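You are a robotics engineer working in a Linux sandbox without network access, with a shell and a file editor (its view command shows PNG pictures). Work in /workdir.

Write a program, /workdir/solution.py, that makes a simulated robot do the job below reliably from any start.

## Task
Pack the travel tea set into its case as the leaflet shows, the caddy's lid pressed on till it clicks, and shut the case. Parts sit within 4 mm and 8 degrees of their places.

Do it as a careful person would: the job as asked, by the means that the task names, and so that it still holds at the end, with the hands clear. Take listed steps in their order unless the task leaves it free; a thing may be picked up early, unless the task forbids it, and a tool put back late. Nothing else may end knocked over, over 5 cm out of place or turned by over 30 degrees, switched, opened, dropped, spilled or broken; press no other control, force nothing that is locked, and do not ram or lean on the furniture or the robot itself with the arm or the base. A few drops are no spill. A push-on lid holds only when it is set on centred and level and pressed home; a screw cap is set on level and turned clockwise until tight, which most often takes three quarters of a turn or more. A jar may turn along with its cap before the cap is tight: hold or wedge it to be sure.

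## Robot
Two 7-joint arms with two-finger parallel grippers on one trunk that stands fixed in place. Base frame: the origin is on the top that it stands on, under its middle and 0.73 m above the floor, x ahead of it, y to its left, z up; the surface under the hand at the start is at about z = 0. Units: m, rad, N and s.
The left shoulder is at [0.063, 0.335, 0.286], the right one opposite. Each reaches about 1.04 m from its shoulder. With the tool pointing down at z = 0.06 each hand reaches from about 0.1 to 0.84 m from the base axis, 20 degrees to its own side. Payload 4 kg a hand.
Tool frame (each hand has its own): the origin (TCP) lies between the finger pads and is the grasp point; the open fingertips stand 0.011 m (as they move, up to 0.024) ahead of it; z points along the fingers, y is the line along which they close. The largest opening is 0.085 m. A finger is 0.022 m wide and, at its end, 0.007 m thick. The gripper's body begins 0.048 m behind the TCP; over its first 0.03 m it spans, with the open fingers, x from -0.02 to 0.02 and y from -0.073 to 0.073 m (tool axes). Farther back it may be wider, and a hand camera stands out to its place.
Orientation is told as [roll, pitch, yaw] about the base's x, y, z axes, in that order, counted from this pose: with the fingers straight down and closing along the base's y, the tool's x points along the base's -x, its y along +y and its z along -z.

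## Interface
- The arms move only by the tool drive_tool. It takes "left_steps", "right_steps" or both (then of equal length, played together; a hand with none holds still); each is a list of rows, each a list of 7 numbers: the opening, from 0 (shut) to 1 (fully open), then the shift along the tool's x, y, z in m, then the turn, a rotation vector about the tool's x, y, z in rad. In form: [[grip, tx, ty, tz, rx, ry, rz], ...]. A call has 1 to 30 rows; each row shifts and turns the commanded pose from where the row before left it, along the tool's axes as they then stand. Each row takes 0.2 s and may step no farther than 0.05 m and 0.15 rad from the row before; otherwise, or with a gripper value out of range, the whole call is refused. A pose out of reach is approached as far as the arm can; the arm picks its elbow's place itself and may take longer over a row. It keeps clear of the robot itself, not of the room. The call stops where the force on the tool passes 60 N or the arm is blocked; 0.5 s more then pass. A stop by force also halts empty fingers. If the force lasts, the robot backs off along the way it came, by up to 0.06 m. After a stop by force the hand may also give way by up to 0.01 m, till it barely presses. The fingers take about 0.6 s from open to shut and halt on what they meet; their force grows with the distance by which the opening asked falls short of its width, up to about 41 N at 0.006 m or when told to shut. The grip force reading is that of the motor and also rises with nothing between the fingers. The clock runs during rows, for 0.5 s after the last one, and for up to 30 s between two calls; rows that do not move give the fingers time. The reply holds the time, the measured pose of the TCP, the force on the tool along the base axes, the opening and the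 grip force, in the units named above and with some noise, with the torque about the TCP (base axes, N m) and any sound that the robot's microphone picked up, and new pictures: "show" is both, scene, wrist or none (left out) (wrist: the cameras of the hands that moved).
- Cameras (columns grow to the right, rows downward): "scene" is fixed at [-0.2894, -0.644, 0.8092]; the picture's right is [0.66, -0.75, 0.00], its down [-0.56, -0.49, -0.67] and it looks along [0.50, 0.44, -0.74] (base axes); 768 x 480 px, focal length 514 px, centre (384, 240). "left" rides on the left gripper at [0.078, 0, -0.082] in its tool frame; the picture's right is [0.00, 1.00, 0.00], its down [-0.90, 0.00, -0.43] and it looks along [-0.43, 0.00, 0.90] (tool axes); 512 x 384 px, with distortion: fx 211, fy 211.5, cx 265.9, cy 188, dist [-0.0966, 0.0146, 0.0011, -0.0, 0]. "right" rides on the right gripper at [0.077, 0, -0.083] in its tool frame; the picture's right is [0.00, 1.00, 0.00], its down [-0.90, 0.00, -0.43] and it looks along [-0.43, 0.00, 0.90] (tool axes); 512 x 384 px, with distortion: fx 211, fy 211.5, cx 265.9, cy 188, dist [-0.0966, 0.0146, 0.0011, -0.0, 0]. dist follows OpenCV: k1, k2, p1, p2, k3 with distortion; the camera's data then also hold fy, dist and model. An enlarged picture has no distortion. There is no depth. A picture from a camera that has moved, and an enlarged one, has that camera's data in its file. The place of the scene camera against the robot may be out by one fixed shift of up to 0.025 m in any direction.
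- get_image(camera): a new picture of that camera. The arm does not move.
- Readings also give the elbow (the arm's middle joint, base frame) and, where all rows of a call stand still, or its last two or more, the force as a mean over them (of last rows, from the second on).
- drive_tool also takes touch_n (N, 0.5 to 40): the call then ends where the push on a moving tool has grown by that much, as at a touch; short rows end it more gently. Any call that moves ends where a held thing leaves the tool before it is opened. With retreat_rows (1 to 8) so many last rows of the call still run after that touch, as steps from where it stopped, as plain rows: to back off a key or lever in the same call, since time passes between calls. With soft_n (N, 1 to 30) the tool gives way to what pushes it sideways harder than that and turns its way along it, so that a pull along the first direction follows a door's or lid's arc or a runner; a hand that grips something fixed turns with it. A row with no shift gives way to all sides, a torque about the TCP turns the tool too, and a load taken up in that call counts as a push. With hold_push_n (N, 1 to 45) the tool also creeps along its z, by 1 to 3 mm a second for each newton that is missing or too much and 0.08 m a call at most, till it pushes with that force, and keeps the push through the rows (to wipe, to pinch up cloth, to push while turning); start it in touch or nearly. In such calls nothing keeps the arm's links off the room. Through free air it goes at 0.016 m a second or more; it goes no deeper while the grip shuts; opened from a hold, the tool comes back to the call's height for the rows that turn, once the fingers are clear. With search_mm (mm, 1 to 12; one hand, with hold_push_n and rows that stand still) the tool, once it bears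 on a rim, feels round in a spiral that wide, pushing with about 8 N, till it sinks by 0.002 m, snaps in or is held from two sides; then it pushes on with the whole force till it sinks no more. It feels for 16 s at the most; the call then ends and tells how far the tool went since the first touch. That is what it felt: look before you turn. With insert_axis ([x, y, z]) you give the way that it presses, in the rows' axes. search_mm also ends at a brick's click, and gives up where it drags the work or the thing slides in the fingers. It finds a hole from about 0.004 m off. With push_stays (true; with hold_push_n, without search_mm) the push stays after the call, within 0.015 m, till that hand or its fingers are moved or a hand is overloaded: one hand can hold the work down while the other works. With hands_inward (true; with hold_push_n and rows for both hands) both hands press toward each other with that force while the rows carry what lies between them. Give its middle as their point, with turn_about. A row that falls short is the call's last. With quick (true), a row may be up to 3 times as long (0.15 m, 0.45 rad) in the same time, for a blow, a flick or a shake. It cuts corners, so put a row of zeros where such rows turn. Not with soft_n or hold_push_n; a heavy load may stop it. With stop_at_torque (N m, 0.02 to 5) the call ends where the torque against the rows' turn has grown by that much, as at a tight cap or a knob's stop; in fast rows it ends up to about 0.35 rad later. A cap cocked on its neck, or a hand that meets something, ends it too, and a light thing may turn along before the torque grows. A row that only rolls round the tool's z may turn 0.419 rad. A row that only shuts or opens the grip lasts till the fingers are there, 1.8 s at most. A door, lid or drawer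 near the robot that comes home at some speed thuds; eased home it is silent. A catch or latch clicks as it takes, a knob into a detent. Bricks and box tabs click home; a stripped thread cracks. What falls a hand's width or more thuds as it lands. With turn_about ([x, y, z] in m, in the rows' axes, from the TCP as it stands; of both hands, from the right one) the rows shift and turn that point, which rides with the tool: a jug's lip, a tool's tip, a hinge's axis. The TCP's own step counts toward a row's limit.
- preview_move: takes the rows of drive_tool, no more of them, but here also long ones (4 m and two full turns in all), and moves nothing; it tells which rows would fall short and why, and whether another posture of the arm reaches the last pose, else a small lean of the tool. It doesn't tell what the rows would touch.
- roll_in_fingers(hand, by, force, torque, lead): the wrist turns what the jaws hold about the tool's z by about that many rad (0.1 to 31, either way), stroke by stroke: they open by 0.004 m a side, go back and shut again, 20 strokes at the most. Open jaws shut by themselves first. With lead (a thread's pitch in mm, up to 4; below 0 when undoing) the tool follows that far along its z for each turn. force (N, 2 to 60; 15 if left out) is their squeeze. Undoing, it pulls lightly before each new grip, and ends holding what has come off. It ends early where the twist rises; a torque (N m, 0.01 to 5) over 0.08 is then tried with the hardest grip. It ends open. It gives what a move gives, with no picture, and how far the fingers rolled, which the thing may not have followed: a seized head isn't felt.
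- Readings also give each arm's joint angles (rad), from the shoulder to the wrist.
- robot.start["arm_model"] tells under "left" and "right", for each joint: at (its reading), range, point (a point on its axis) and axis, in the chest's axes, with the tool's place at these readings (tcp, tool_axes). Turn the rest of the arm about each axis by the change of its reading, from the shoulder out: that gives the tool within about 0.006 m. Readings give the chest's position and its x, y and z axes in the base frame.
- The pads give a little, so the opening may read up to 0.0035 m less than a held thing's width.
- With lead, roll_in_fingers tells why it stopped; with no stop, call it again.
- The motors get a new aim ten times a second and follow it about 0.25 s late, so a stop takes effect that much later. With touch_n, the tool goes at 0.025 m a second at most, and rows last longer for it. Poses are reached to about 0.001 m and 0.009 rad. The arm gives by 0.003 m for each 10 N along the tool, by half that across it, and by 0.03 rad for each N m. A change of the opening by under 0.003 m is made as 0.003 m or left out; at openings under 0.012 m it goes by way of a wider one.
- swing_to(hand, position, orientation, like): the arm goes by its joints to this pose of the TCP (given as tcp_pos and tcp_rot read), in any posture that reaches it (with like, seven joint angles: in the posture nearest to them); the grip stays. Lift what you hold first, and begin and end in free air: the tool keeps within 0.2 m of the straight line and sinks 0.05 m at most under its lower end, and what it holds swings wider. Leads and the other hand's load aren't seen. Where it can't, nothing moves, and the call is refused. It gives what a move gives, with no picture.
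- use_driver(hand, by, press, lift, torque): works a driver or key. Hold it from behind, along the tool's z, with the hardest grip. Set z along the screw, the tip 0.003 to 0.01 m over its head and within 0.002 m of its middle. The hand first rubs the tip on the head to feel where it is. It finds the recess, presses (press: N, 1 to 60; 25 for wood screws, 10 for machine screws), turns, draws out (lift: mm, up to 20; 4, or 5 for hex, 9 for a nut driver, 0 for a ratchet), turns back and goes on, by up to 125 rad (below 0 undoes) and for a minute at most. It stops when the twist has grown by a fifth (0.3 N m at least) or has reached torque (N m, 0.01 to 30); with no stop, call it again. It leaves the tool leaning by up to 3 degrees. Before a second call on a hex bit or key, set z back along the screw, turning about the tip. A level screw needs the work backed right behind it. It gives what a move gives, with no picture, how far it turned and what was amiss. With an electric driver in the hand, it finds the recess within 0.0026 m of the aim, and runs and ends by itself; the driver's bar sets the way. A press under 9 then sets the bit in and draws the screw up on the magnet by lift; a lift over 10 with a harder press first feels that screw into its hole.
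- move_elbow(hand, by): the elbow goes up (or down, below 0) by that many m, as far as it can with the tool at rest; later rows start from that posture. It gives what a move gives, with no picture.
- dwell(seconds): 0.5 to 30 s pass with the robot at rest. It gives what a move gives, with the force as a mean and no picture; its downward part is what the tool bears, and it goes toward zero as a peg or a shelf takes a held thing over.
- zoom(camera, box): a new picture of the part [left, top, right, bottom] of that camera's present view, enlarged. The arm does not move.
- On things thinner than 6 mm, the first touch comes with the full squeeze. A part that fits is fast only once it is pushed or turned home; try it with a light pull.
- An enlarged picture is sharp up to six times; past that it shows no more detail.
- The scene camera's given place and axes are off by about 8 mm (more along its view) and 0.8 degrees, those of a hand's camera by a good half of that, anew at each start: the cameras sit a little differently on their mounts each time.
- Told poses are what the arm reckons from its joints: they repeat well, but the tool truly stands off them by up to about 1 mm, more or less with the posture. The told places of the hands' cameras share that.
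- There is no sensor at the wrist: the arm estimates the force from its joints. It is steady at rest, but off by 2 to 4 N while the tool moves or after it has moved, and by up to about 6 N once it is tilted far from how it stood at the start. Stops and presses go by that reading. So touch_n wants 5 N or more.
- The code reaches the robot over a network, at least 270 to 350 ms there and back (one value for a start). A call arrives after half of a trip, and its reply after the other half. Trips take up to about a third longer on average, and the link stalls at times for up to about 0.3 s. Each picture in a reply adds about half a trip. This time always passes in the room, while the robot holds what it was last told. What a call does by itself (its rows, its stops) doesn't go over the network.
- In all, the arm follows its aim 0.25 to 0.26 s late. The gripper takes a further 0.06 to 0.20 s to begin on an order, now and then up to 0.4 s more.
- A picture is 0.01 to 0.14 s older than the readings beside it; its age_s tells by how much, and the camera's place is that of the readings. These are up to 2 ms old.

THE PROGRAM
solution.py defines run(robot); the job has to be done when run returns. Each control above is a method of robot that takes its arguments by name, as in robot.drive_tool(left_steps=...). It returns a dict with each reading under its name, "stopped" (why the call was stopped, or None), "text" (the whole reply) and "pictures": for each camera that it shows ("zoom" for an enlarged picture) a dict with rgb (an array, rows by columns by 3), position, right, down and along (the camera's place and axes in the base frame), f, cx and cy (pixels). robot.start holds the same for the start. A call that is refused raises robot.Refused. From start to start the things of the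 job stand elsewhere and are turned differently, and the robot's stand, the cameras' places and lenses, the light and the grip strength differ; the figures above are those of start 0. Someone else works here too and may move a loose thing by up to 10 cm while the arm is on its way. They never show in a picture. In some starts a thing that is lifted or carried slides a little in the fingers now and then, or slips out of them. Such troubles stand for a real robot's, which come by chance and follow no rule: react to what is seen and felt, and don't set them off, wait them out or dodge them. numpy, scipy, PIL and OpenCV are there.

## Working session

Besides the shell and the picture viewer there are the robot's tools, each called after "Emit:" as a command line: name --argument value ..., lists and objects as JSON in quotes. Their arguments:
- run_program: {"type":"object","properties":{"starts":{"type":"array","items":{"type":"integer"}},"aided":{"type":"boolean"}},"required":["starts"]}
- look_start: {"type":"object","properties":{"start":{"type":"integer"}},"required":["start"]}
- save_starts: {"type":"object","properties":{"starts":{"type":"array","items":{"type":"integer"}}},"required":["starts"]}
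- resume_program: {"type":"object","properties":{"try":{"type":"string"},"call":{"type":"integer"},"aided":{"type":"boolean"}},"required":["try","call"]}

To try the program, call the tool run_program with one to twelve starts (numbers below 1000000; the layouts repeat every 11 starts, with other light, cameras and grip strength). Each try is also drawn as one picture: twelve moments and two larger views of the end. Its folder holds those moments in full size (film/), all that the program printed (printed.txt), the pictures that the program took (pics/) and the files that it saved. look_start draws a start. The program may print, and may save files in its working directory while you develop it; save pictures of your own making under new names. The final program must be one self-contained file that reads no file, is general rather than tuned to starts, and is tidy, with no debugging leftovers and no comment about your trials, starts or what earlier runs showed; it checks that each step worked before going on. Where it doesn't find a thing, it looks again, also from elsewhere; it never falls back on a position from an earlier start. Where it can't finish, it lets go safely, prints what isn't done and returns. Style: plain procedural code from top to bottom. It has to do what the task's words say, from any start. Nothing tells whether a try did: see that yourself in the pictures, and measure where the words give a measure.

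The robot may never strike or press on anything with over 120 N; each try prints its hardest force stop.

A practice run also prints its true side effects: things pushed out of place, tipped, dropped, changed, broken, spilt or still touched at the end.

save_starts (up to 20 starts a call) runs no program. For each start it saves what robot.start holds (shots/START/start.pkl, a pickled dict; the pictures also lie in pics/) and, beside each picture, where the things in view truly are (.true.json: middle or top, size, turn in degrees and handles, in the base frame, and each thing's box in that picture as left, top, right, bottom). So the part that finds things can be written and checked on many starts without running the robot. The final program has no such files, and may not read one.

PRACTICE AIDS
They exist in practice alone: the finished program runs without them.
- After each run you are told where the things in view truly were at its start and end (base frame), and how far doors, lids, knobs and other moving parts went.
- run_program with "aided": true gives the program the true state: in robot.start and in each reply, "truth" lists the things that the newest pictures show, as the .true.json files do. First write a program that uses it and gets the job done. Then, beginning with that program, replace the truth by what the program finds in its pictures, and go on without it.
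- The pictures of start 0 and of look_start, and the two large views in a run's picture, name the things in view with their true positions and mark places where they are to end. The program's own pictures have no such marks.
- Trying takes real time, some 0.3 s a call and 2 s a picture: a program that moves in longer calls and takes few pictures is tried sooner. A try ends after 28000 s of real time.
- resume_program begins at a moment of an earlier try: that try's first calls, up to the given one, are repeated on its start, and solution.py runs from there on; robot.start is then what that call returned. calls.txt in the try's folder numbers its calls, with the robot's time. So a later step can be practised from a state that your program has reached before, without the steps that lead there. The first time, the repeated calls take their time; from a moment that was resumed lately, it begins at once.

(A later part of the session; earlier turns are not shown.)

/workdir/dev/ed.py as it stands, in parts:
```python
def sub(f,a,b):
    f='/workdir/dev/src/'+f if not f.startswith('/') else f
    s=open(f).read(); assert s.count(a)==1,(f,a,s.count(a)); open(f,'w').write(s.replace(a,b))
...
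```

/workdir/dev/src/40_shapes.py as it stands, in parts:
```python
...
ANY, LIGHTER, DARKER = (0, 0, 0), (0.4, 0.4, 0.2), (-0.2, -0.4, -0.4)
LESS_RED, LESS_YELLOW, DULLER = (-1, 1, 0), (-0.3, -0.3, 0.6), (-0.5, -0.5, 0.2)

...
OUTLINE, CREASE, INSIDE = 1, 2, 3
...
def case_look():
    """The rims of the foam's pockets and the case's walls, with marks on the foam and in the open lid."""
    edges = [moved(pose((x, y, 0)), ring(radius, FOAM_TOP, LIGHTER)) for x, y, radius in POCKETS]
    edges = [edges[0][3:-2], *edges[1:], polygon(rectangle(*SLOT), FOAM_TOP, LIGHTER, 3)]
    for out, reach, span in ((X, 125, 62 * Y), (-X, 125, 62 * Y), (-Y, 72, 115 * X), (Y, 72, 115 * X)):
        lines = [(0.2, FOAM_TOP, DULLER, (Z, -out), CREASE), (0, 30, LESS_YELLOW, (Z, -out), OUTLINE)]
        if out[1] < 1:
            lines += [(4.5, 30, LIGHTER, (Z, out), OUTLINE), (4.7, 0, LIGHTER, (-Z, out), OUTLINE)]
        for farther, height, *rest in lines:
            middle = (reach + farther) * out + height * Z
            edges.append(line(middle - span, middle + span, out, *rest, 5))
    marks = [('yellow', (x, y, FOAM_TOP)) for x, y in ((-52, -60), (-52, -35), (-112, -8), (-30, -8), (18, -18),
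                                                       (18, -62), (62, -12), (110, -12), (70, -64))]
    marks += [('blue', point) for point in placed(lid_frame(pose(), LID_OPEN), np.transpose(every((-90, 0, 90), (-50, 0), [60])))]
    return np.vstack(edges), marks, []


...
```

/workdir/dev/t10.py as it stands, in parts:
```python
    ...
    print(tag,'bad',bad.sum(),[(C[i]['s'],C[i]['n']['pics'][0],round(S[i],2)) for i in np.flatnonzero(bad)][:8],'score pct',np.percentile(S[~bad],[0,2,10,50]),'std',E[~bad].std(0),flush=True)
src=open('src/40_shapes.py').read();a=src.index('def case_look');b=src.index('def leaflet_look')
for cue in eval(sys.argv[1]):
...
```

```bash
cd /workdir/dev; cat src/80_pack.py src/85_shut.py
```

```text
# ---------------------------------------------------------------- packing

def forget(part):
    """Strikes a part off the known ones; if it is missed, it is looked for near where it was."""
    state['parts'] = [other for other in state['parts'] if other is not part]
    state['missed'] = (origin(part['pose']), part['fallen'])


def measure(part, pictures, spreads, widths=(7, 3, 1)):
    """Refines a standing part's pose. Returns False, leaving it as it was, if the pictures don't show it there."""
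    kind, T = part['kind'], part['pose']
    T, score, shown = fit(kind, pictures, T, spreads, scenery(part) + held_solids(), widths, T @ middle_of(kind))
    note('measure', kind, pictures, T, part['pose'], score, shown)
    if score > 0.5:
        part['pose'] = T
    return score > 0.5


def measure_case(pictures):
    """Refines the case's pose as the working hand sees it."""
    pictures = pictures + [look(around('case', state['case'], 10))]
    case, score, shown = fit('case', pictures, levelled(state['case']), (4, 4, 1, 0.003, 0.003, 0.02),
                             scenery('case') + held_solids())
    note('case', 'case', pictures, case, state['case'], score, shown)
    if score < 0.62:
        state['astray'] = True
        raise RuntimeError('the case is not where it was')
    shift_case(case)


def measure_load(picture):
    """Refines how the held part sits between the fingers. Returns False if the picture doesn't tell."""
    load, tool = state['load'], tool_pose()
    kind = load['kind']
    pads = tool @ shift(Z, fingertip(KINDS[kind]['width']) - 6)

    def tried(T):
        return fit(kind, [picture], T, (3, 0.5, 3, 0.03, 0.1, 0.06), [], (7, 3, 1, 1), pads)

    T, score, shown = tried(tool @ load['pose'])
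    if score < 0.65:
        slides = pose(np.transpose(every((-7, 0, 7), [0], (-4, 5)))[:, None], np.outer((-0.6, -0.3, 0, 0.3, 0.6), Y))
        starts = pads @ slides.reshape(-1, 4, 4) @ inv(pads) @ tool @ load['pose']
        T, score, shown = max([(T, score + 0.05, shown)] + [tried(start) for start in starts], key=lambda result: result[1])
    note('load', kind, [picture], T, tool @ load['pose'], score, shown)
    if score > 0.45:
        load['pose'] = inv(tool) @ T
    return score > 0.45


def seat_of(number):
    """Where the step's part is to stand, and how far it goes in below the rim."""
    _, spot, rim, host = STEPS[number]
    seat = state['case'] @ pose(spot)
    if host is not None:
        seat = pose((origin(state['packed'][host]['pose']) - origin(seat)) * [1, 1, 0]) @ seat
    return seat, rim - spot[2]


def nearest_turn(kind, T, like):
    """T, turned in a way that leaves the part the same, as near as may be to the other pose."""
    if KINDS[kind]['same'] == 0:
        return T @ about(Z, yaw_of(inv(T) @ like))
    turns = T @ same_turns(kind)
    return turns[np.argmin(apart(turns, like)[1])]


def true_seat(number, part):
    """The step's seat in the case, turned as much like the part as its shape allows."""
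    return nearest_turn(part['kind'], state['case'] @ pose(STEPS[number][1]), part['pose'])


def is_seated(number, part):
    """Whether the part stands in the step's seat. The caddy's lid may ride high until it has been
    pressed; a scoop with one end on the foam shows that by its slope better than by its height."""
    kind = part['kind']
    off = inv(true_seat(number, part) @ middle_of(kind)) @ part['pose'] @ middle_of(kind)
    shifts, turns = (3.5, 0.12) if kind != 'scoop' else ((3.5, 3.5, 7), (0.2, 0.055, 0.12))
    if norm(origin(off)) < 30: print('SEATED', kind, np.round(origin(off), 1), np.round(np.degrees(turn_of(off)), 1))
    leeway = 2.5 if kind == 'caddy lid' and not part.get('pressed') else 1
    return max(norm(origin(off) / shifts), norm(turn_of(off) / turns)) < leeway


def look_again(part):
    """Measures a loose part anew from close by. Returns whether it stands much as it was thought to."""
    kind, before = part['kind'], part['pose']
    picture = look(around(kind, before, 22))
    rating, _, T = recognise(picture, [kind], centre_of(kind, before), part['fallen'], part)[0]
    note('again', kind, [picture], nearest_turn(kind, T, before), before, rating, 1)
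    if rating < 0.45:
        forget(part)
        raise RuntimeError(f'the {kind} is not where it was')
    part['pose'] = nearest_turn(kind, T, before)
    distance, angle = apart(part['pose'], before)
    return distance < 8 and angle < 0.12


def grasp(part, hold):
    """Takes the part from where the hand stands backed off from it, and lifts it."""
    kind, tool = part['kind'], part['pose'] @ hold
    glide(backed_off(tool, 35))
    met = glide(tool, 5., touch_n=10)
    if (met or not measure(part, [look(around(kind, part['pose'], 10))], (1.5, 1.5, 1.5, 0.03, 0.03, 0.03), (3, 1))
            or abs(set_grip(0) - KINDS[kind]['width']) > 4):
        set_grip(wide_opening(kind))
        glide(backed_off(tool), 5.)
        forget(part)
        raise RuntimeError(f'the {kind} could not be gripped')
    forget(part)
    seen = inv(tool_pose()) @ part['pose']
    state['load'] = dict(kind=kind, pose=shift(Y, -(seen @ hold)[1, 3]) @ seen)
    clear = shift(Z, 4 + 30 * (ground(origin(part['pose'])[None])[0] > BOARD_TOP)) @ tool
    glide(clear, 4.)
    glide(lifted(clear))


def fetch(number):
    """Picks up a part for this step by the hold that best suits its seat, else by one that serves to set it aside."""
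    kind, (seat, depth) = STEPS[number][0], seat_of(number)
    loose = [part for part in state['parts'] if part['kind'] == kind and not part['packed']]
    loose = [part for part in loose if part['fallen']] or loose
    ways = [(*way, part) for part in loose for way in best_holds(part, seat, depth)]
    if not any(way[0] < 14 for way in ways):
        ways += [(cost + 12, *way, part) for part in loose for cost, *way in best_holds(part, None, 0)]
    for cost, hand, hold, part in sorted(ways, key=lambda way: way[0])[:12]:
        take_hand(hand)
        set_grip(wide_opening(kind))
        print('FETCH', kind, hand, round(cost, 1), round(np.degrees(tilt_of(part['pose'] @ hold))))
        if travel(backed_off(part['pose'] @ hold)):
            unchanged = look_again(part)
            if is_seated(number, part):
                part['packed'], state['packed'][number] = True, part
            elif unchanged and np.isfinite(pick_cost(hand, part, (part['pose'] @ hold)[None])[0]):
                grasp(part, hold)
            return
    raise RuntimeError(f'there is no way to take the {kind}')


def hover(seats, depth):
    """Carries the held part to above the best of these seats; returns that seat's number, or None."""
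    load, hand = state['load'], state['hand']
    tools = seats @ inv(load['pose'])
    costs = seat_cost(hand, load, tools, depth)[0] + 0.2 * detour(hand, tools)
    for best in np.argsort(costs)[:4]:
        if np.isfinite(costs[best]) and travel(shift(Z, depth + 16) @ tools[best]):
            return best
    return None


def let_go():
    """Opens the fingers, backs off, and returns the part as it was left."""
    kind, tool = state['load']['kind'], aim()
    part = dict(kind=kind, pose=tool_pose() @ state['load']['pose'], packed=False, fallen=False)
    state['parts'].append(part)
    state['load'] = None
    set_grip(loose_opening(kind))
    glide(backed_off(tool, 20), 5.)
    glide(backed_off(tool))
    return part


def steady(place):
    """Brings the held part down to the place in short steps. Returns the shift that makes up for the arm's mean error."""
    load, errors = state['load'], []
    for height in (9, 6, 3, 0):
        step = shift(Z, height) @ place
        glide(step @ inv(load['pose']), 5.)
        errors.append(origin(tool_pose() @ load['pose']) - origin(step))
    return pose(-np.mean(errors, axis=0))


def way_in(seat, depth, drop):
    """The held part's poses from over its seat down to where it is let go. A snug one dips one side
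    in, draws that side against the rim and then levels out."""
    load, hand = state['load'], state['hand']
    if load['kind'] not in SNUG:
        return shift(Z, np.array([depth + 2.5, drop + 0.5])) @ seat
    (reach, over), ways = SNUG[load['kind']], []
    heights = np.maximum(depth + np.array([5, 0.6, 0.2, -3.3, -5.5, -depth]), drop + 0.5)
    for side in (1, -1):
        axis = side * unit((seat @ inv(load['pose']))[:3, 1] * [1, 1, 0])
        places = pose(np.outer(heights, Z) + over * np.outer([1.4, 1.4, -1, -0.8, 0, 0], np.cross(axis, Z)) + origin(seat),
                      np.outer([1, 1, 1, 0.5, 0, 0], axis) * 3.1 / reach) @ pose(turn=turn_of(seat))
        balls = gripper_balls(KINDS[load['kind']]['width'])
        cost = strain(*room(hand, places[:3] @ inv(load['pose']), balls[balls[:, 2] < -10], solids_for(hand)), 1.5).max()
        ways.append((cost, places))
    cost, places = min(ways, key=lambda way: way[0])
    return places if np.isfinite(cost) else shift(Z, heights) @ seat


def lower(seat, depth):
    """Lowers the held part into its seat. Returns False, with the part lifted again, if it catches."""
    load = state['load']
    tool = seat @ inv(load['pose'])
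    cost, drop = (values[0] for values in seat_cost(state['hand'], load, tool[None], depth))
    if drop > 10:
        return False
    state['sounds'] = ''
    places = way_in(seat, depth, drop)
    tools = steady(shift(Z, seat[2, 3] + depth + 5 - places[0, 2, 3]) @ places[0]) @ places @ inv(load['pose'])
    glide(tools[0])
    path = between(tools, *((1., 0.012) if load['kind'] in SNUG else (2.5, 0.012)))
    for _ in range(3):
        met = drive(path[np.argmin(apart(path, aim())[0]):][1 - len(path):], touch_n=12)
        height = (tool_pose() @ load['pose'])[2, 3] - seat[2, 3]
        print('LOWER #%d' % _calls[0], load['kind'], 'drop', drop, 'left', round(height - drop, 1), bool(met), np.round(origin(tool_pose()) - origin(tool), 1), reading('wrist_force'))
        if height < (max(drop + 1.4, 2.5) if load['kind'] == 'scoop' else drop + 3.5):
            return True
        if height > depth - 1.5 or not met:
            break
        glide(shift(Z, 2) @ aim())
    glide(shift(Z, depth + 16 - height) @ aim(), 5.)
    glide(shift(Z, depth + 16) @ tool)
    return False


def clicked():
    return 'snap' in state['sounds'] or 'click' in state['sounds']


def press(spot):
    """Presses down on the spot with shut fingertips, ever harder, till something clicks home."""
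    hand, balls = state['hand'], gripper_balls(0)
    yaw, lean = every(np.radians(np.arange(0, 360, 15)), np.radians(np.arange(-32, 33, 8)))
    tips = np.c_[-9 * np.sign(lean), 0 * lean, fingertip(0) + 0 * lean]
    tools = pose(spot) @ about(Z, yaw) @ about(Y, lean) @ FINGERS_DOWN @ pose(-tips)
    above = shift(Z, 22) @ tools
    costs = strain(*room(hand, shift(Z, 9) @ tools, balls[balls[:, 2] < -10], solids_for(hand)), 10)
    costs += strain(*room(hand, above, balls, solids_for(hand)), 8) + 10 * np.abs(lean) + 0.2 * detour(hand, above)
    set_grip(0)
    for best in np.argsort(costs)[:4]:
        if np.isfinite(costs[best]) and travel(above[best]):
            rest = reading('wrist_force')[2]
            glide(shift(Z, -10) @ tools[best], 2., touch_n=6)
            for _ in range(20):
                print('PRESS', np.round(origin(tool_pose()) - origin(tools[best]), 1), reading('wrist_force'), state['sounds'])
                if clicked() or reading('wrist_force')[2] - rest > 53 or glide(shift(Z, -1.5) @ aim(), 1.):
                    break
            glide(shift(Z, 25) @ above[best], 6.)
            return
    raise RuntimeError('there is no way to press from above')


def unpack(number):
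    """Counts a step as still to do, and its part as lying loose."""
    state['packed'].pop(number).update(packed=False, fallen=True)


def check_seated(number):
    """Makes sure from a picture that the step's part stands in its seat."""
    part = state['packed'][number]
    kind, part['pose'] = part['kind'], true_seat(number, part)
    picture = look(around(kind, part['pose'], 30))
    seen = measure(part, [picture], (1.5, 1.5, 2, 0.03, 0.03, 0.05))
    if seen and kind == 'pitcher':
        part['pose'] = turn_spout(kind, [picture], part['pose'], scenery(part))
    if not (seen and is_seated(number, part)):
        unpack(number)
        raise RuntimeError(f'the {kind} does not seem to sit in its place')


def deliver(number):
    """Puts the held part into its seat; one that can't get there as it is held is set aside."""
    load, host = state['load'], state['packed'].get(STEPS[number][3])
    kind, (seat, depth) = load['kind'], seat_of(number)
    best = hover(seat @ same_turns(kind), depth)
    for _ in range(0 if best is None else 4):
        turn = same_turns(kind)[best]
        close = look(np.vstack([around(kind, T, 10) for T in (seat @ turn, tool_pose() @ load['pose'])]))
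        if not measure_load(close):
            break
        measure_case([close])
        if host:
            host['pose'] = true_seat(STEPS[number][3], host)
            measure(host, [close], (0.8, 0.8, 0.1, 0.003, 0.003, 0.04), (3, 1, 1))
        seat = seat_of(number)[0]
        if lower(seat @ turn, depth):
            state['packed'][number] = let_go()
            state['packed'][number].update(pose=seat @ turn, packed=True)
            return check_seated(number)
    set_aside(number)


def free_spots():
    """Plain spots between the known things, with room for a part and the fingers."""
    things = [shoulder(hand) for hand in SIDE] + [origin(state['case'])] + state['stood']
    hull = cv2.convexHull(np.float32([thing[:2] for thing in things]))
    spots = np.array([spot for spot in state['plain'].values()
                      if cv2.pointPolygonTest(hull, spot[:2].tolist(), True) > -10]).reshape(-1, 3)
    return spots[clearance((spots + 22 * Z)[:, None], 0., scenery(), 55.) >= 55]


def set_aside(number):
    """Stands the held part on a free place from which it can be taken by a better hold."""
    load, (seat, depth) = state['load'], seat_of(number)
    here, spots, found = origin(tool_pose()), free_spots(), []
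    measure_load(look(around(load['kind'], tool_pose() @ load['pose'], 15)))
    turns = about(Z, yaw_of(seat) + np.arange(24) * np.pi / 12)
    while len(spots) and len(found) < 24 and not any(cost < 8 for cost, _ in found):
        spot = spots[np.argmin(norm(spots - here, axis=1) + norm(spots - origin(seat), axis=1))]
        spots = spots[norm(spots - spot, axis=1) > 70]
        places = pose(spot) @ turns
        costs = seat_cost(state['hand'], load, places @ inv(load['pose']), 8)[0]
        groups = np.arange(24).reshape(6 if KINDS[load['kind']]['same'] else 1, -1)
        for k in [group[np.argmin(costs[group])] for group in groups if np.isfinite(costs[group]).any()]:
            ways = best_holds(dict(load, pose=places[k]), seat, depth)
            found.append((costs[k] + ways[0][0] if ways else 1000 + costs[k], places[k]))
    for cost, place in sorted(found, key=lambda way: way[0])[:5]:
        if hover(place[None], 8) is not None:
            print('ASIDE', round(cost, 1), origin(place))
            measure_load(look(around(load['kind'], tool_pose() @ load['pose'], 15)))
            tool = place @ inv(load['pose'])
            glide(shift(Z, 14) @ tool)
            glide(tool, 2., touch_n=7)
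            let_go()
            return
    raise RuntimeError(f"there is no free place for the {load['kind']}")


def press_caddy_lid(number):
    """Presses the caddy's lid on till it clicks; a cocked one is pressed on its high side."""
    lid = state['packed'][number]
    for _ in range(3):
        if not clicked():
            top = lid['pose'] @ shift(Z, 16)
            downhill = top[:3, 2] * [1, 1, 0]
            press(origin(top) - 12 * unit(downhill) * (norm(downhill) > 0.07))
            check_seated(number)
    lid['pressed'] = True
    if not is_seated(number, lid):
        unpack(number)
        raise RuntimeError("the caddy's lid does not go home")
    if not clicked():
        print("The caddy's lid looks home after the hardest press, but no click was heard.")


# ---------------------------------------------------------------- shutting the case

def view_case():
    """Takes the working hand to where it has a good view of the case."""
    if not any(travel(T) for T in case_views((230, 330), (330, 550))[:6]):
        raise RuntimeError('there is no view of the case')


def measure_lid(angles):
    """Finds the lid's angle, near one of those given, in a new picture."""
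    picture = look(np.vstack([around('lid', lid_frame(state['case'], angle), 15) for angle in angles]))

    def tried(angle):
        def place(numbers, _):
            case = state['case'] @ pose((*numbers[1:3], 0), numbers[3] * Z)
            return inv(camera(picture)) @ lid_frame(case, angle + numbers[0])

        solids = scenery('lid') + [block(lid_frame(state['case'], angle), 120, 67, 42, 72)]
        numbers, score, shown = adjust('lid', [picture], place, (0.03, 3, 3, 0.01), solids, (10, 5, 2, 1.5))
        note('lid', 'lid', [picture], camera(picture) @ place(numbers, 0), lid_frame(state['case'], angle), score, shown)
        return score * min(shown / 0.6, 1), angle + numbers[0]

    score, angle = max(map(tried, angles))
    if score < 0.55:
        state['astray'] = True
        raise RuntimeError("the case's lid is not where it was")
    state['lid'] = max(angle, 0)


def lead_lid(tools):
    """Pinches the tab from where the hand stands backed off, and leads the lid down; if it is blocked, up again."""
    path = between(tools, 5., 0.05)
    glide(backed_off(tools[0], 25))
    done = not glide(tools[0], 4., touch_n=8) and abs(set_grip(0) - 32) < 4
    if done and drive(path[1:], touch_n=25):
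        reached = np.argmin(apart(path, aim())[0])
        done = reached > len(path) - 4
        if not done:
            drive(path[reached::-1], touch_n=25)
    print('SWUNG', done, reading('wrist_force'), reading('opening'), state['sounds'].split())
    set_grip(44)
    glide(backed_off(aim(), 25), 5.)
    glide(shift(Z, 20) @ backed_off(aim(), 45))
    if not done:
        raise RuntimeError('the lid could not be led down by its tab')


def lower_lid():
    """Looks the packed parts over once more and lowers the case's lid onto its catch."""
    ways = lid_swings()
    if ways:
        take_hand(ways[0][1])
    view_case()
    measure_case([])
    for number in set(state['packed']) - {step[3] for step in STEPS}:
        check_seated(number)
    set_grip(44)
    for cost, hand, tools, last in [way for way in lid_swings() if way[1] == state['hand']][:6]:
        if travel(backed_off(tools[0])):
            print('SWING', hand, round(cost, 1), np.degrees(last))
            measure_lid([state['lid']])
            state['sounds'] = ''
            lead_lid(tools)
            state['lid'] = LID_ON_CATCH
            return
    raise RuntimeError("there is no way to the lid's tab")


def latch_lid():
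    """Presses the lowered lid home and looks whether it stays so."""
    view_case()
    measure_lid([LID_ON_CATCH / 2, LID_OPEN])
    print('LID', np.degrees(state['lid']))
    if state['lid'] > 0.1:
        raise RuntimeError('the lid is not down')
    if not clicked():
        press(origin(lid_frame(state['case'], state['lid']) @ pose((0, -66, LID_TOP))))
        view_case()
        measure_lid([LID_ON_CATCH / 2])
        print('LID', np.degrees(state['lid']))
    state['shut'] = state['lid'] < (1 if clicked() else 0.3) * LID_ON_CATCH
    if not state['shut']:
        state['sounds'] = ''
        raise RuntimeError("the lid's catch has not taken")


# ---------------------------------------------------------------- the job

def next_move():
    """Does whatever is due next: finding things, a step of the leaflet, or shutting the case."""
    due = [number for number in range(len(STEPS)) if number not in state['packed']]
    lid_step = [step[0] for step in STEPS].index('caddy lid')
    if state['unrested']:
        rise_to_rest()
    elif state['cramped']:
        unwind()
    elif state['astray']:
        find_landmarks()
    elif len(state['calibrated']) < len(SIDE):
        calibrate(other_hand(state['hand']) if state['hand'] in state['calibrated'] else state['hand'])
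    elif state['load']:
        deliver(due[0])
    elif missing():
        search()
    elif lid_step not in due and not state['packed'][lid_step].get('pressed'):
        press_caddy_lid(lid_step)
    elif due:
        fetch(due[0])
    elif state['lid'] > 0.2:
        lower_lid()
    else:
        latch_lid()


def run(robot):
    begin(robot)
    work(robot)


def work(robot):
    done, patience = 0, PATIENCE
    while not state['shut'] and patience > 0:
        try:
            next_move()
            patience -= 1
        except (RuntimeError, robot.Refused) as hitch:
            print('HITCH #%d' % _calls[0], hitch)
            patience -= 4
        if len(state['packed']) > done:
            done, patience = len(state['packed']), PATIENCE
    park()
```

```bash
cd /workdir/dev; cat build.sh dev_log.py dev_run2.py res.sh lib.py ed.py tplan.py; ls
```

```text
#!/bin/bash
# usage: build.sh [dev files...]  -> solution.py
cd /workdir/dev
cat src/*.py "$@" > /workdir/solution.py
python - <<'P'
import ast
s=open('/workdir/solution.py').read().replace('@@LAY@@',open('/workdir/dev/lay.json').read());ast.parse(s);open('/workdir/solution.py','w').write(s);print(s.count('\n'),'lines')
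P
# ---- dev
_print=print
def print(*a):
    with open('log.txt','a') as f: _print(*a,file=f)
    if str(a[0]).startswith(('done','HITCH','Not','The')): _print(*a)
import pickle, json, time as _time
np.set_printoptions(precision=2, suppress=True, linewidth=200)
NAMES={'little clay pot':('pot',23.5),'infuser basket':('infuser',16),'clay pot lid':('pot lid',12.2),'glass tea pitcher':('pitcher',31),'small tea caddy':('caddy',28),'caddy lid':('caddy lid',8),'small clay cup':('cup',16),'bamboo tea scoop':('scoop',7.5)}
state['log']=[]; _notes=[]; _calls=[0]
_call=call; _snaps={}
def snapshot():
    s={k:v for k,v in state.items() if k not in('robot','now','log','wide','sighting')};s['sighting']={}
    s['wide']={h:{k:v for k,v in p.items() if k!='rgb'} for h,p in state['wide'].items()}
    return pickle.dumps(s)
def restore(robot,blob,n):
    import base64
    state.update(pickle.loads(base64.b64decode(blob)),robot=robot,now=robot.start); _calls[0]=n
def call(control, **arguments):
    _snaps[_calls[0]]=snapshot()
    r=_call(control, **arguments); _calls[0]+=1
    with open('texts.txt','a') as f: f.write(f'#{_calls[0]} {control} '+json.dumps({k:(len(v) if k.endswith('steps') else v) for k,v in arguments.items()})+'\n'+'\n'.join(t for t in r['text'].split('\n') if not t.startswith(('truth','chest',other_hand(state['hand'])+'_')))+'\n')
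    return r
_look=look
def look(points):
    p=_look(points); p['tool']=tool_pose(); p['opening']=1000*reading('opening'); p['truth']=state['now'].get('truth'); p['call']=_calls[0]; _pics.append(p); p['id']=len(_pics)-1
    return p
_pics=[]
def note(what,kind,pictures,T,before,score,shown):
    d=inv(before)@T
    print('  ',what,kind,'#%d'%_calls[0],'pic',[p['id'] for p in pictures],origin(d).round(1),np.degrees(turn_of(d)).round(1),'score %.2f shown %.2f'%(score,shown))
    _notes.append(dict(what=what,kind=kind,pics=[p['id'] for p in pictures],T=T,before=before,score=score,state=snapshot()))
def dump():
    pickle.dump(dict(notes=_notes,snaps=_snaps,pics=[dict(p,rgb=cv2.imencode('.png',p['rgb'].astype(np.uint8))[1]) for p in _pics]),open('out.pkl','wb'))
def load_truth(tr):
    bs=[t for t in tr if 'board' in t['name']]
    boards=[pose(np.array(t['centre'])*1e3,Z*np.radians(t.get('yaw',0))) for t in bs]
    state['parts']=[]
    for t in tr:
        c=np.array(t['centre'])*1e3;yaw=np.radians(t.get('yaw',0))
        if t['name']=='travel tea case': state['case']=pose(c*[1,1,0],Z*yaw)
        elif 'leaflet' in t['name']: state['leaflet']=pose(c*[1,1,0],Z*yaw)@shift(Y,-96.5)
        elif t['name'] in NAMES:
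            k,h=NAMES[t['name']];i=np.argmin([norm(origin(b)-c) for b in boards]);b=boards[i]
            l=origin(inv(b)@pose(c));a=np.argmax(np.abs(l[:2])-np.array(bs[i]['size'][:2])*500);out=b[:3,a]*np.sign(l[a])
            state['parts'].append(dict(kind=k,pose=pose(c,np.cross(Z,out)*np.radians(t.get('tilt',0)))@about(Z,yaw)@shift(Z,-h),packed=False))
    x,y=every(np.arange(120,480,20.),np.arange(-640,340,20.));P=np.c_[x,y,0*x]
    g=np.min([gap(P+4*Z,block(b,t['size'][0]*500,t['size'][1]*500,-500,500)) for b,t in zip(boards,bs)],0)
    P[:,2]=8*(g<0);state['plain']=list(P[np.abs(g)>35])
_run=run
def run(robot):
    try: _run(robot)
    finally:
        dump(); print('done',len(state['packed']),state.get('clicked'),state.get('shut'),'t',state['now']['time_s'],'calls',_calls[0],'pics',len(_pics))
#!/bin/bash
# usage: res.sh run start call [extra python]  -> solution.py that resumes from that snapshot
cd /workdir/dev
python - "$@" <<'Q'
import sys,pickle,base64
run,s,n=sys.argv[1:4];d=pickle.load(open(f'/workdir/runs/{run}_start{s}/out.pkl','rb'))
b=base64.b64encode(d['snaps'][int(n)]).decode();extra=sys.argv[4] if len(sys.argv)>4 else 'pass'
open('dev_res.py','w').write(f'''
def run(robot):
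    state.update(sounds='',plain={{}},sighting={{}},unrested=[],cramped=False)
    restore(robot,{b!r},{n}); state['aim'][state['hand']]=state['aim'][state['hand']] if apart(aim(),tool_pose())[0]<2.5 else tool_pose()
    {extra}
    work(robot)
''')
Q
./build.sh dev_log.py dev_res.py dev_run2.py
import glob,json,time,sys,pickle
exec(compile(''.join(open(f).read() for f in sorted(glob.glob('/workdir/dev/src/*.py'))),'/tmp/all.py','exec'))
open('/tmp/all.py','w').write(''.join(open(f).read() for f in sorted(glob.glob('/workdir/dev/src/*.py'))))
from util import load,loads,sheet,truth_of,STARTS
np.set_printoptions(precision=2,suppress=True,linewidth=200)
NAMES={'little clay pot':('pot',23.5),'infuser basket':('infuser',16),'clay pot lid':('pot lid',12.2),'glass tea pitcher':('pitcher',31),'small tea caddy':('caddy',28),'caddy lid':('caddy lid',8),'small clay cup':('cup',16),'bamboo tea scoop':('scoop',7.5)}
MID={k:h for k,h in NAMES.values()}
def conv(p):
    eye=np.eye(4);eye[:3,:3]=np.c_[p['right'],p['down'],p['along']];eye[:3,3]=np.array(p['position'])*1e3
    u,_,v=np.linalg.svd(eye[:3,:3]);eye[:3,:3]=u@v
    T=p['tool'].copy();T[:3,3]*=1e3
    return dict(eye=eye,hand=p['hand'],f=p['f'],centre=np.array([p['cx'],p['cy']]),rgb=p['rgb'].astype(np.float32),fingers=finger_solids(T,p['opening']*1e3),tag=p['tag'],tool=T,truth=p.get('truth'))
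def load_truth(tr):
    bs=[t for t in tr if 'board' in t['name']]
    boards=[pose(np.array(t['centre'])*1e3,Z*np.radians(t.get('yaw',0))) for t in bs]
    state.update(parts=[],packed={},load=None,hand='left',lid=LID_OPEN,aim={h:rest_pose(h) for h in SIDE},leaflet=None)
    for t in tr:
        c=np.array(t['centre'])*1e3;yaw=np.radians(t.get('yaw',0))
        if t['name']=='travel tea case': state['case']=pose(c*[1,1,0],Z*yaw)
        elif 'leaflet' in t['name']: state['leaflet']=pose(c*[1,1,0],Z*yaw)@shift(Y,-96.5)
        elif t['name'] in NAMES:
            k,h=NAMES[t['name']];i=np.argmin([norm(origin(b)-c) for b in boards]);b=boards[i]
            l=origin(inv(b)@pose(c));a=np.argmax(np.abs(l[:2])-np.array(bs[i]['size'][:2])*500);out=b[:3,a]*np.sign(l[a])
            state['parts'].append(dict(kind=k,pose=pose(c,np.cross(Z,out)*np.radians(t.get('tilt',0)))@about(Z,yaw)@shift(Z,-h),packed=False,truth=t))
def draw(kind,p,T,solids=[],s=1,im=None,crop=False):
    if im is None: im=cv2.resize((255*(p['rgb']/255)**0.7).astype(np.uint8),None,fx=s,fy=s,interpolation=cv2.INTER_CUBIC)
    C=inv(camera(p))@T;e,_=shown_edges(kind,p,C,solids)
    if len(e)<3: return im
    a,o,st,px=edge_peaks(p,moved(C,e),1);w,_=agreement(o,st,0.2+0.4*px)
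    U=(pixels(p,placed(C,e[:,0]))+0.5)*s-0.5
    for u,ww in zip(U,w): cv2.circle(im,tuple((u*16).astype(int)),14,(0,255,0) if ww>0.5 else (255,0,0),-1,cv2.LINE_AA,4)
    if crop:
        c=(U.min(0)+U.max(0))/2;r=(U.max(0)-U.min(0)).max()*0.58
        im=cv2.warpAffine(im,np.array([[crop/2/r,0,crop/2-c[0]*crop/2/r],[0,crop/2/r,crop/2-c[1]*crop/2/r]]),(crop,crop),flags=cv2.INTER_CUBIC)
    return im
def setup(s,run='008'):
    d=loads(run,s);load_truth(truth_of(d));lens,res=pickle.load(open('/workdir/dev/lens.pkl','rb'))[s]
    state['lens']=lens;state['case']=res['right'];return d
def part_pics(d,part):
    t=part['truth'];o=[]
    for p in d['pics']:
        if p['tag'].startswith('part '+t['name']):
            c=conv(p);u=pixels(c,placed(inv(camera(c)),np.array([t['centre']])*1e3))[0]
            if norm(u-[256,192])<70: o.append(c)
    return o
def rec(run,s):
    d=pickle.load(open(f'/workdir/runs/{run}_start{s}/out.pkl','rb'))
    for p in d['pics']: p['rgb']=cv2.imdecode(p['rgb'],1).astype(np.float32)
    return d
def at(d,call): state.update(pickle.loads(d['snaps'][call]))
def plainim(p): return (255*(p['rgb']/255)**0.7).astype(np.uint8)
def label(im,t): cv2.putText(im,str(t),(4,16),0,0.55,(255,255,0),1,cv2.LINE_AA); return im
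def show_notes(d,sel,cols=3,s=1,name='a'):
    ims=[]
    for n in d['notes']:
        if sel(n):
            state.update(pickle.loads(n['state']))
            for i in n['pics']: ims.append(label(draw(n['kind'],d['pics'][i],n['T'],[],s),f"{i} {n['what']} {n['kind']} {n['score']:.2f}"))
    sheet(ims,name,cols)
def note(*a): pass
def sub(f,a,b):
    f='/workdir/dev/src/'+f if not f.startswith('/') else f
    s=open(f).read(); assert s.count(a)==1,(f,a,s.count(a)); open(f,'w').write(s.replace(a,b))
def cut(f,a,b,new):
    f='/workdir/dev/src/'+f if not f.startswith('/') else f
    s=open(f).read(); assert s.count(a)==1,(f,a,s.count(a)); i=s.index(a); j=s.index(b,i+1) if b else len(s); open(f,'w').write(s[:i]+new+s[j:])
import json,time,sys
exec(''.join(open(f'src/{n}.py').read() for n in('10_basics','20_room','30_plan')))
NAMES={'little clay pot':('pot',23.5),'infuser basket':('infuser',16),'clay pot lid':('pot lid',12.2),'glass tea pitcher':('pitcher',31),'small tea caddy':('caddy',28),'caddy lid':('caddy lid',8),'small clay cup':('cup',16),'bamboo tea scoop':('scoop',7.5)}
def load_truth(tr):
    boards=[pose(np.array(t['centre'])*1e3,Z*np.radians(t.get('yaw',0))) for t in tr if 'board' in t['name']]
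    bs=[t for t in tr if 'board' in t['name']]
    state.update(parts=[],load=None,hand=None,lid=LID_OPEN,aim={h:rest_pose(h) for h in SIDE})
    for t in tr:
        c=np.array(t['centre'])*1e3;yaw=np.radians(t.get('yaw',0))
        if t['name']=='travel tea case': state['case']=pose(c*[1,1,0],Z*yaw)
        elif 'leaflet' in t['name']: state['leaflet']=pose(c*[1,1,0],Z*yaw)@shift(Y,-96.5)
        elif t['name'] in NAMES:
            k,h=NAMES[t['name']];i=np.argmin([norm(origin(b)-c) for b in boards]);b=boards[i]
            l=origin(inv(b)@pose(c));a=np.argmax(np.abs(l[:2])-np.array(bs[i]['size'][:2])*500);out=b[:3,a]*np.sign(l[a])
            state['parts'].append(dict(kind=k,pose=pose(c,np.cross(Z,out)*np.radians(t.get('tilt',0)))@about(Z,yaw)@shift(Z,-h),packed=False))
def dry(routes=True):
    for n,(kind,at,rim,host) in enumerate(STEPS):
        seat=state['case']@pose(at);depth=rim-at[2];t0=time.time()
        ways=[(w[0],w[1],w[2],p) for p in state['parts'] if p['kind']==kind and not p['packed'] for w in best_holds(p,seat,depth)[:1]]
        if not ways:
            p=[p for p in state['parts'] if p['kind']==kind and not p['packed']][0]
            w=best_holds(p,None,0)
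            print('  ',kind,'NO DIRECT; pick only',[(round(a[0],1),a[1],round(np.degrees(tilt_of(a[2])))) for a in w[:1]])
        else:
            c,h,G,p=min(ways,key=lambda w:w[0]);state['hand']=h
            T=p['pose']@G;tools=seat@same_turns(kind)@G;sc,drop=seat_cost(h,p,tools,depth)
            sc=sc+0.2*np.abs(posture(h,tools)[0][:,6]-posture(h,T)[0][6]);i=np.argmin(sc);txt=''
            if routes:
                r1=route(h,state['aim'][h],backed_off(T),gripper_balls(wide_opening(kind)),solids_for(h))
                balls=np.vstack([gripper_balls(KINDS[kind]['width']),part_balls(kind,inv(G))])
                r2=route(h,lifted(T),shift(Z,depth+16)@tools[i],balls,solids_for(h,p))
                txt='r1 %s r2 %s'%('NONE' if r1 is None else len(r1),'NONE' if r2 is None else '%d top %d gap %.0f'%(len(r2),(r2@inv(G))[:,2,3].max(),room(h,r2,balls,solids_for(h,p))[0].min()))
            if c>12 or tilt_of(G)>0.6 or 'NONE' in txt or VERB: print('  ',kind,h,'%.1f'%c,'lean %d'%np.degrees(tilt_of(G)),'drop',drop[i],txt,'%.1fs'%(time.time()-t0))
            state['aim']={k:rest_pose(k) for k in SIDE};state['aim'][h]=backed_off(tools[i])
        p['pose']=seat;p['packed']=True
    state['aim']={k:rest_pose(k) for k in SIDE}
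    print('   lid',[(round(c),h,round(np.degrees(l)),round(np.degrees(np.arcsin(T[0][:3,2]@state['case'][:3,0]))),[int(np.degrees(np.arctan2((inv(state['case'])@t)[1,2],-t[2,2]))) for t in T[::5]]) for c,h,T,l in lid_swings()[:2]])
if __name__=='__main__':
    L=json.load(open('layouts.json'));VERB=len(sys.argv)>1
    for k in (sys.argv[1:] or L):
        print(k);load_truth(L[k]['things']);dry()
base.py
build.sh
cal.pkl
cal0.py
cal1.py
cal2.py
cases.pkl
dev_log.py
dev_res.py
dev_run1.py
dev_run2.py
dev_x1.py
dev_x2.py
ed.py
geo.py
jh.py
lay.json
layouts.json
lens.pkl
lib.py
res.sh
side.py
src
stack.py
t.py
t10.py
t2.py
t3.py
t4.py
t5.py
t6.py
t7.py
t8.py
t9.py
tcal.py
tcol.py
tdiag.py
tdiag2.py
tfit.py
tid.py
tplan.py
tshape.py
tsweep.py
util.py
xlib.py
```

```bash
cd /workdir/dev; python - <<'E'
from ed import *
sub('40_shapes.py',"lines += [(4.5, 30, LIGHTER, (Z, out), OUTLINE), (4.7, 0, LIGHTER, (-Z, out), OUTLINE)]","lines += [(4.5, 30, LESS_BLUE, (Z, out), OUTLINE), (4.7, 0, LESS_BLUE, (-Z, out), OUTLINE)]")
sub('40_shapes.py',"LESS_RED, LESS_YELLOW, DULLER = (-1, 1, 0), (-0.3, -0.3, 0.6), (-0.5, -0.5, 0.2)","LESS_RED, LESS_YELLOW, LESS_BLUE, DULLER = (-1, 1, 0), (-0.3, -0.3, 0.6), (0.5, 0.3, -0.8), (-0.5, -0.5, 0.2)")
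E
cat ../runs/020_start16/log.txt | cut -c1-200 | tail -60; cat t7.py
```

```text
CAL left 5 [-0.  -0.6 -1.2  1.   0.7  2.4  2.7  1.1  3.8] 0.9
VIEW left [134. -12. 434.] [240. -40.  30.] 80 ['pot', 'infuser', 'pot lid', 'pitcher', 'caddy', 'caddy lid', 'cup', 'scoop']
   found? cup #58 pic [15] [110.2 -16.2   1.4] [0.1 0.1 0. ] score 0.86 shown 0.81
   found? pot lid #59 pic [16] [314.3 -37.6   0.8] [ 0.3  0.6 -0.5] score 0.85 shown 0.81
   found? pot #60 pic [17] [213.3  25.    7.8] [  0.1   0.  -71.9] score 0.87 shown 0.81
   found? pitcher #61 pic [18] [ 67.9 -45.6   9.8] [ -10.    -6.8 -126.8] score 0.37 shown 0.45
   found? scoop #62 pic [19] [284.4  14.5   9. ] [ 4.9 -3.7 -0.6] score 0.42 shown 0.40
   found? pitcher #63 pic [20] [76.6  3.6  4.1] [ -4.9  12.9 -26.7] score 0.30 shown 0.40
   found? scoop #64 pic [21] [ 178.1 -127.2   25.4] [ 3.5 -1.9  1.4] score 0.60 shown 0.38
   found? cup #66 pic [23] [157.8 156.9   9.3] [ 0.2  0.  -1.4] score 0.87 shown 0.92
   found? infuser #67 pic [24] [332.1 196.8   7.1] [0.3 0.1 1. ] score 0.90 shown 0.73
   found? pitcher #68 pic [25] [66.8 16.1  6.9] [11.8 13.6 52.3] score 0.32 shown 0.40
   found? pitcher #70 pic [27] [69.4 18.9  7.7] [ 17.4   5.9 102. ] score 0.40 shown 0.40
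   found? pitcher #71 pic [28] [ 79.7 -41.9  -1.6] [   3.4    0.2 -111.8] score 0.39 shown 0.39
VIEW left [288. 346. 435.] [320. 280.  30.] 154 ['pitcher', 'caddy', 'caddy lid', 'cup']
   found? pitcher #79 pic [33] [279.1 708.8   2.5] [ -10.   -11.  -141.3] score 0.39 shown 0.39
UNWIND #81 0.99 4 [ 0.49 -0.05  0.95  1.59  0.15  1.58  0.06] [-0.5  -0.01  0.    1.57  0.11  1.57  0.1 ]
SWUNG TO (np.float64(0.8147269430092076), np.float64(0.003247277697868819)) [-0.02 -0.02  0.47  1.58  0.12  1.57  0.09] [-0.5  -0.01  0.    1.57  0.11  1.57  0.1 ]
VIEW right [ 454. -337.  412.] [ 320. -320.   30.] 93 ['pitcher', 'caddy', 'caddy lid', 'cup']
   found? cup #89 pic [35] [ 226.2 -430.     9.7] [0.2 0.2 0.9] score 0.87 shown 0.88
   found? cup #90 pic [36] [ 143.3 -429.9   10.2] [ 0.1  0.1 -1. ] score 0.87 shown 0.75
   found? pitcher #91 pic [37] [ 311.4 -440.3    9.4] [ -0.2   0.2 -90.1] score 0.85 shown 0.58
   found? caddy #92 pic [38] [ 353.1 -530.4    8.2] [ 0.5 21.3  1.8] score 0.65 shown 0.46
VIEW right [ 217. -376.  336.] [ 320. -560.   30.] 116 ['caddy lid']
   found? caddy lid #96 pic [41] [ 284.2 -605.4    7.2] [-0.2 -0.5  0.5] score 0.87 shown 0.84
FETCH pot right 2.8 8
UNWIND #98 1.01 5 [ 1.72  0.06  1.08  2.23 -0.08  0.81  0.13] [0.71 0.05 0.   2.21 0.   0.81 0.  ]
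SWUNG TO (np.float64(0.2913864583368138), np.float64(0.004233936369770507)) [ 0.82  0.05  0.13  2.21 -0.01  0.81  0.02] [0.71 0.05 0.   2.21 0.   0.81 0.  ]
   again pot #101 pic [42] [0.5 0.5 0.8] [0.1 0.2 0.4] score 0.85 shown 1.00
   measure pot #104 pic [43] [0.1 0.  0.1] [-0.2 -0.1  0.1] score 0.91 shown 1.00
   load pot #109 pic [44] [-2.8  0.3 -1.1] [0.6 0.3 2. ] score 0.90 shown 0.99
   case case #110 pic [44, 45] [-0.5  0.5  0.9] [ 0.1 -0.1  0. ] score 0.81 shown 0.46
LOWER #116 pot drop 0.0 left 4.2 False [0.3 0.3 4.2] [ 0.4 -2.5  9.4]
   load pot #119 pic [46] [ 5.2 -1.1 -0. ] [ -2.7 -11.8  -2.6] score 0.82 shown 1.00
   case case #120 pic [46, 47] [ 0.1 -0.2 -0. ] [-0. -0.  0.] score 0.83 shown 0.51
LOWER #126 pot drop 0.0 left 3.9 True [0.8 0.3 3.9] [1.2 0.4 0.5]
LOWER #128 pot drop 0.0 left 3.6 False [ 0.1 -0.2  3.6] [-0.3 -0.7  7.6]
   load pot #131 pic [48] [5.2 0.8 1. ] [  2.1 -12.2  -5.6] score 0.82 shown 0.99
   case case #132 pic [48, 49] [ 0.3  0.1 -0.1] [0.  0.1 0. ] score 0.79 shown 0.35
LOWER #138 pot drop 0.0 left 11.1 False [ 3.   1.6 11.2] [1.5 0.  1. ]
   load pot #141 pic [50] [ 0.5 -0.1 -0.5] [ 0.5 -0.1 -1.4] score 0.84 shown 0.98
   case case #142 pic [50, 51] [ 0.2  0.  -0.1] [0.1 0.  0. ] score 0.74 shown 0.28
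LOWER #148 pot drop 0.0 left 17.0 False [ 2.3  1.1 17.1] [ 1.2  0.8 -1. ]
   load pot #151 pic [52] [-0.3 -0.2 -0.1] [-0.6 -0.5 -8.3] score 0.90 shown 0.98
HITCH #151 there is no free place for the pot
   load pot #152 pic [53] [ 0.   0.1 -0.1] [0.1 0.  0. ] score 0.91 shown 0.98
HITCH #152 there is no free place for the pot
   load pot #153 pic [54] [ 0.1 -0.  -0. ] [-0.  -0.1 -0. ] score 0.89 shown 0.98
HITCH #153 there is no free place for the pot
   load pot #154 pic [55] [-0.3  0.1  0.1] [ 0.2  0.3 -0. ] score 0.91 shown 0.99
HITCH #154 there is no free place for the pot
   load pot #155 pic [56] [ 0.2 -0.1 -0.1] [-0.1 -0.2  0. ] score 0.90 shown 0.98
HITCH #155 there is no free place for the pot
   load pot #156 pic [57] [ 0.1 -0.  -0. ] [-0.  -0.1 -0. ] score 0.90 shown 0.98
HITCH #156 there is no free place for the pot
   load pot #157 pic [58] [-0. -0.  0.] [-0. -0.  0.] score 0.91 shown 0.98
HITCH #157 there is no free place for the pot
   load pot #158 pic [59] [ 0. -0. -0.] [-0. -0. -0.] score 0.90 shown 0.98
HITCH #158 there is no free place for the pot
done 0 None False t 296.6 calls 158 pics 60
from lib import *
RN={k:n for n,(k,h) in NAMES.items()}
def loads_of(kinds,runs=('019','020')):
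    for f in sorted(sum([glob.glob(f'/workdir/runs/{r}_start*/out.pkl') for r in runs],[])):
        run,s=f.split('/')[3].split('_start');d=rec(run,s)
        for n in d['notes']:
            if n['what']=='load' and n['kind'] in kinds:
                p=d['pics'][n['pics'][0]];c=centre_of(n['kind'],n['T'])
                ts=[t for t in p['truth'] if t['name']==RN[n['kind']]]
                if ts: yield run,s,n,p,min(ts,key=lambda t:norm(np.array(t['centre'])*1e3-c))
def err(kind,T,t,p):
    F=levelled(pose(turn=turn_of(p['tool']@FINGERS_DOWN)))
    e=turned(inv(F),centre_of(kind,T)-np.array(t['centre'])*1e3);per=360/max(KINDS[kind]['same'],1)
    y=(np.degrees(yaw_of(T))-t['yaw']+per/2)%per-per/2
    return f"{e.round(1)} yaw {y if KINDS[kind]['same'] else 0:5.1f} tilt {np.degrees(tilt_of(T)):4.1f}/{t.get('tilt')}"
if __name__=='__main__':
    for run,s,n,p,t in loads_of(sys.argv[1].split(',')):
        k=n['kind'];print(run,s,k,p['id'],'lean %d'%np.degrees(tilt_of(p['tool'])),'fit',err(k,n['T'],t,p),'| prior',err(k,n['before'],t,p),round(n['score'],2))
```

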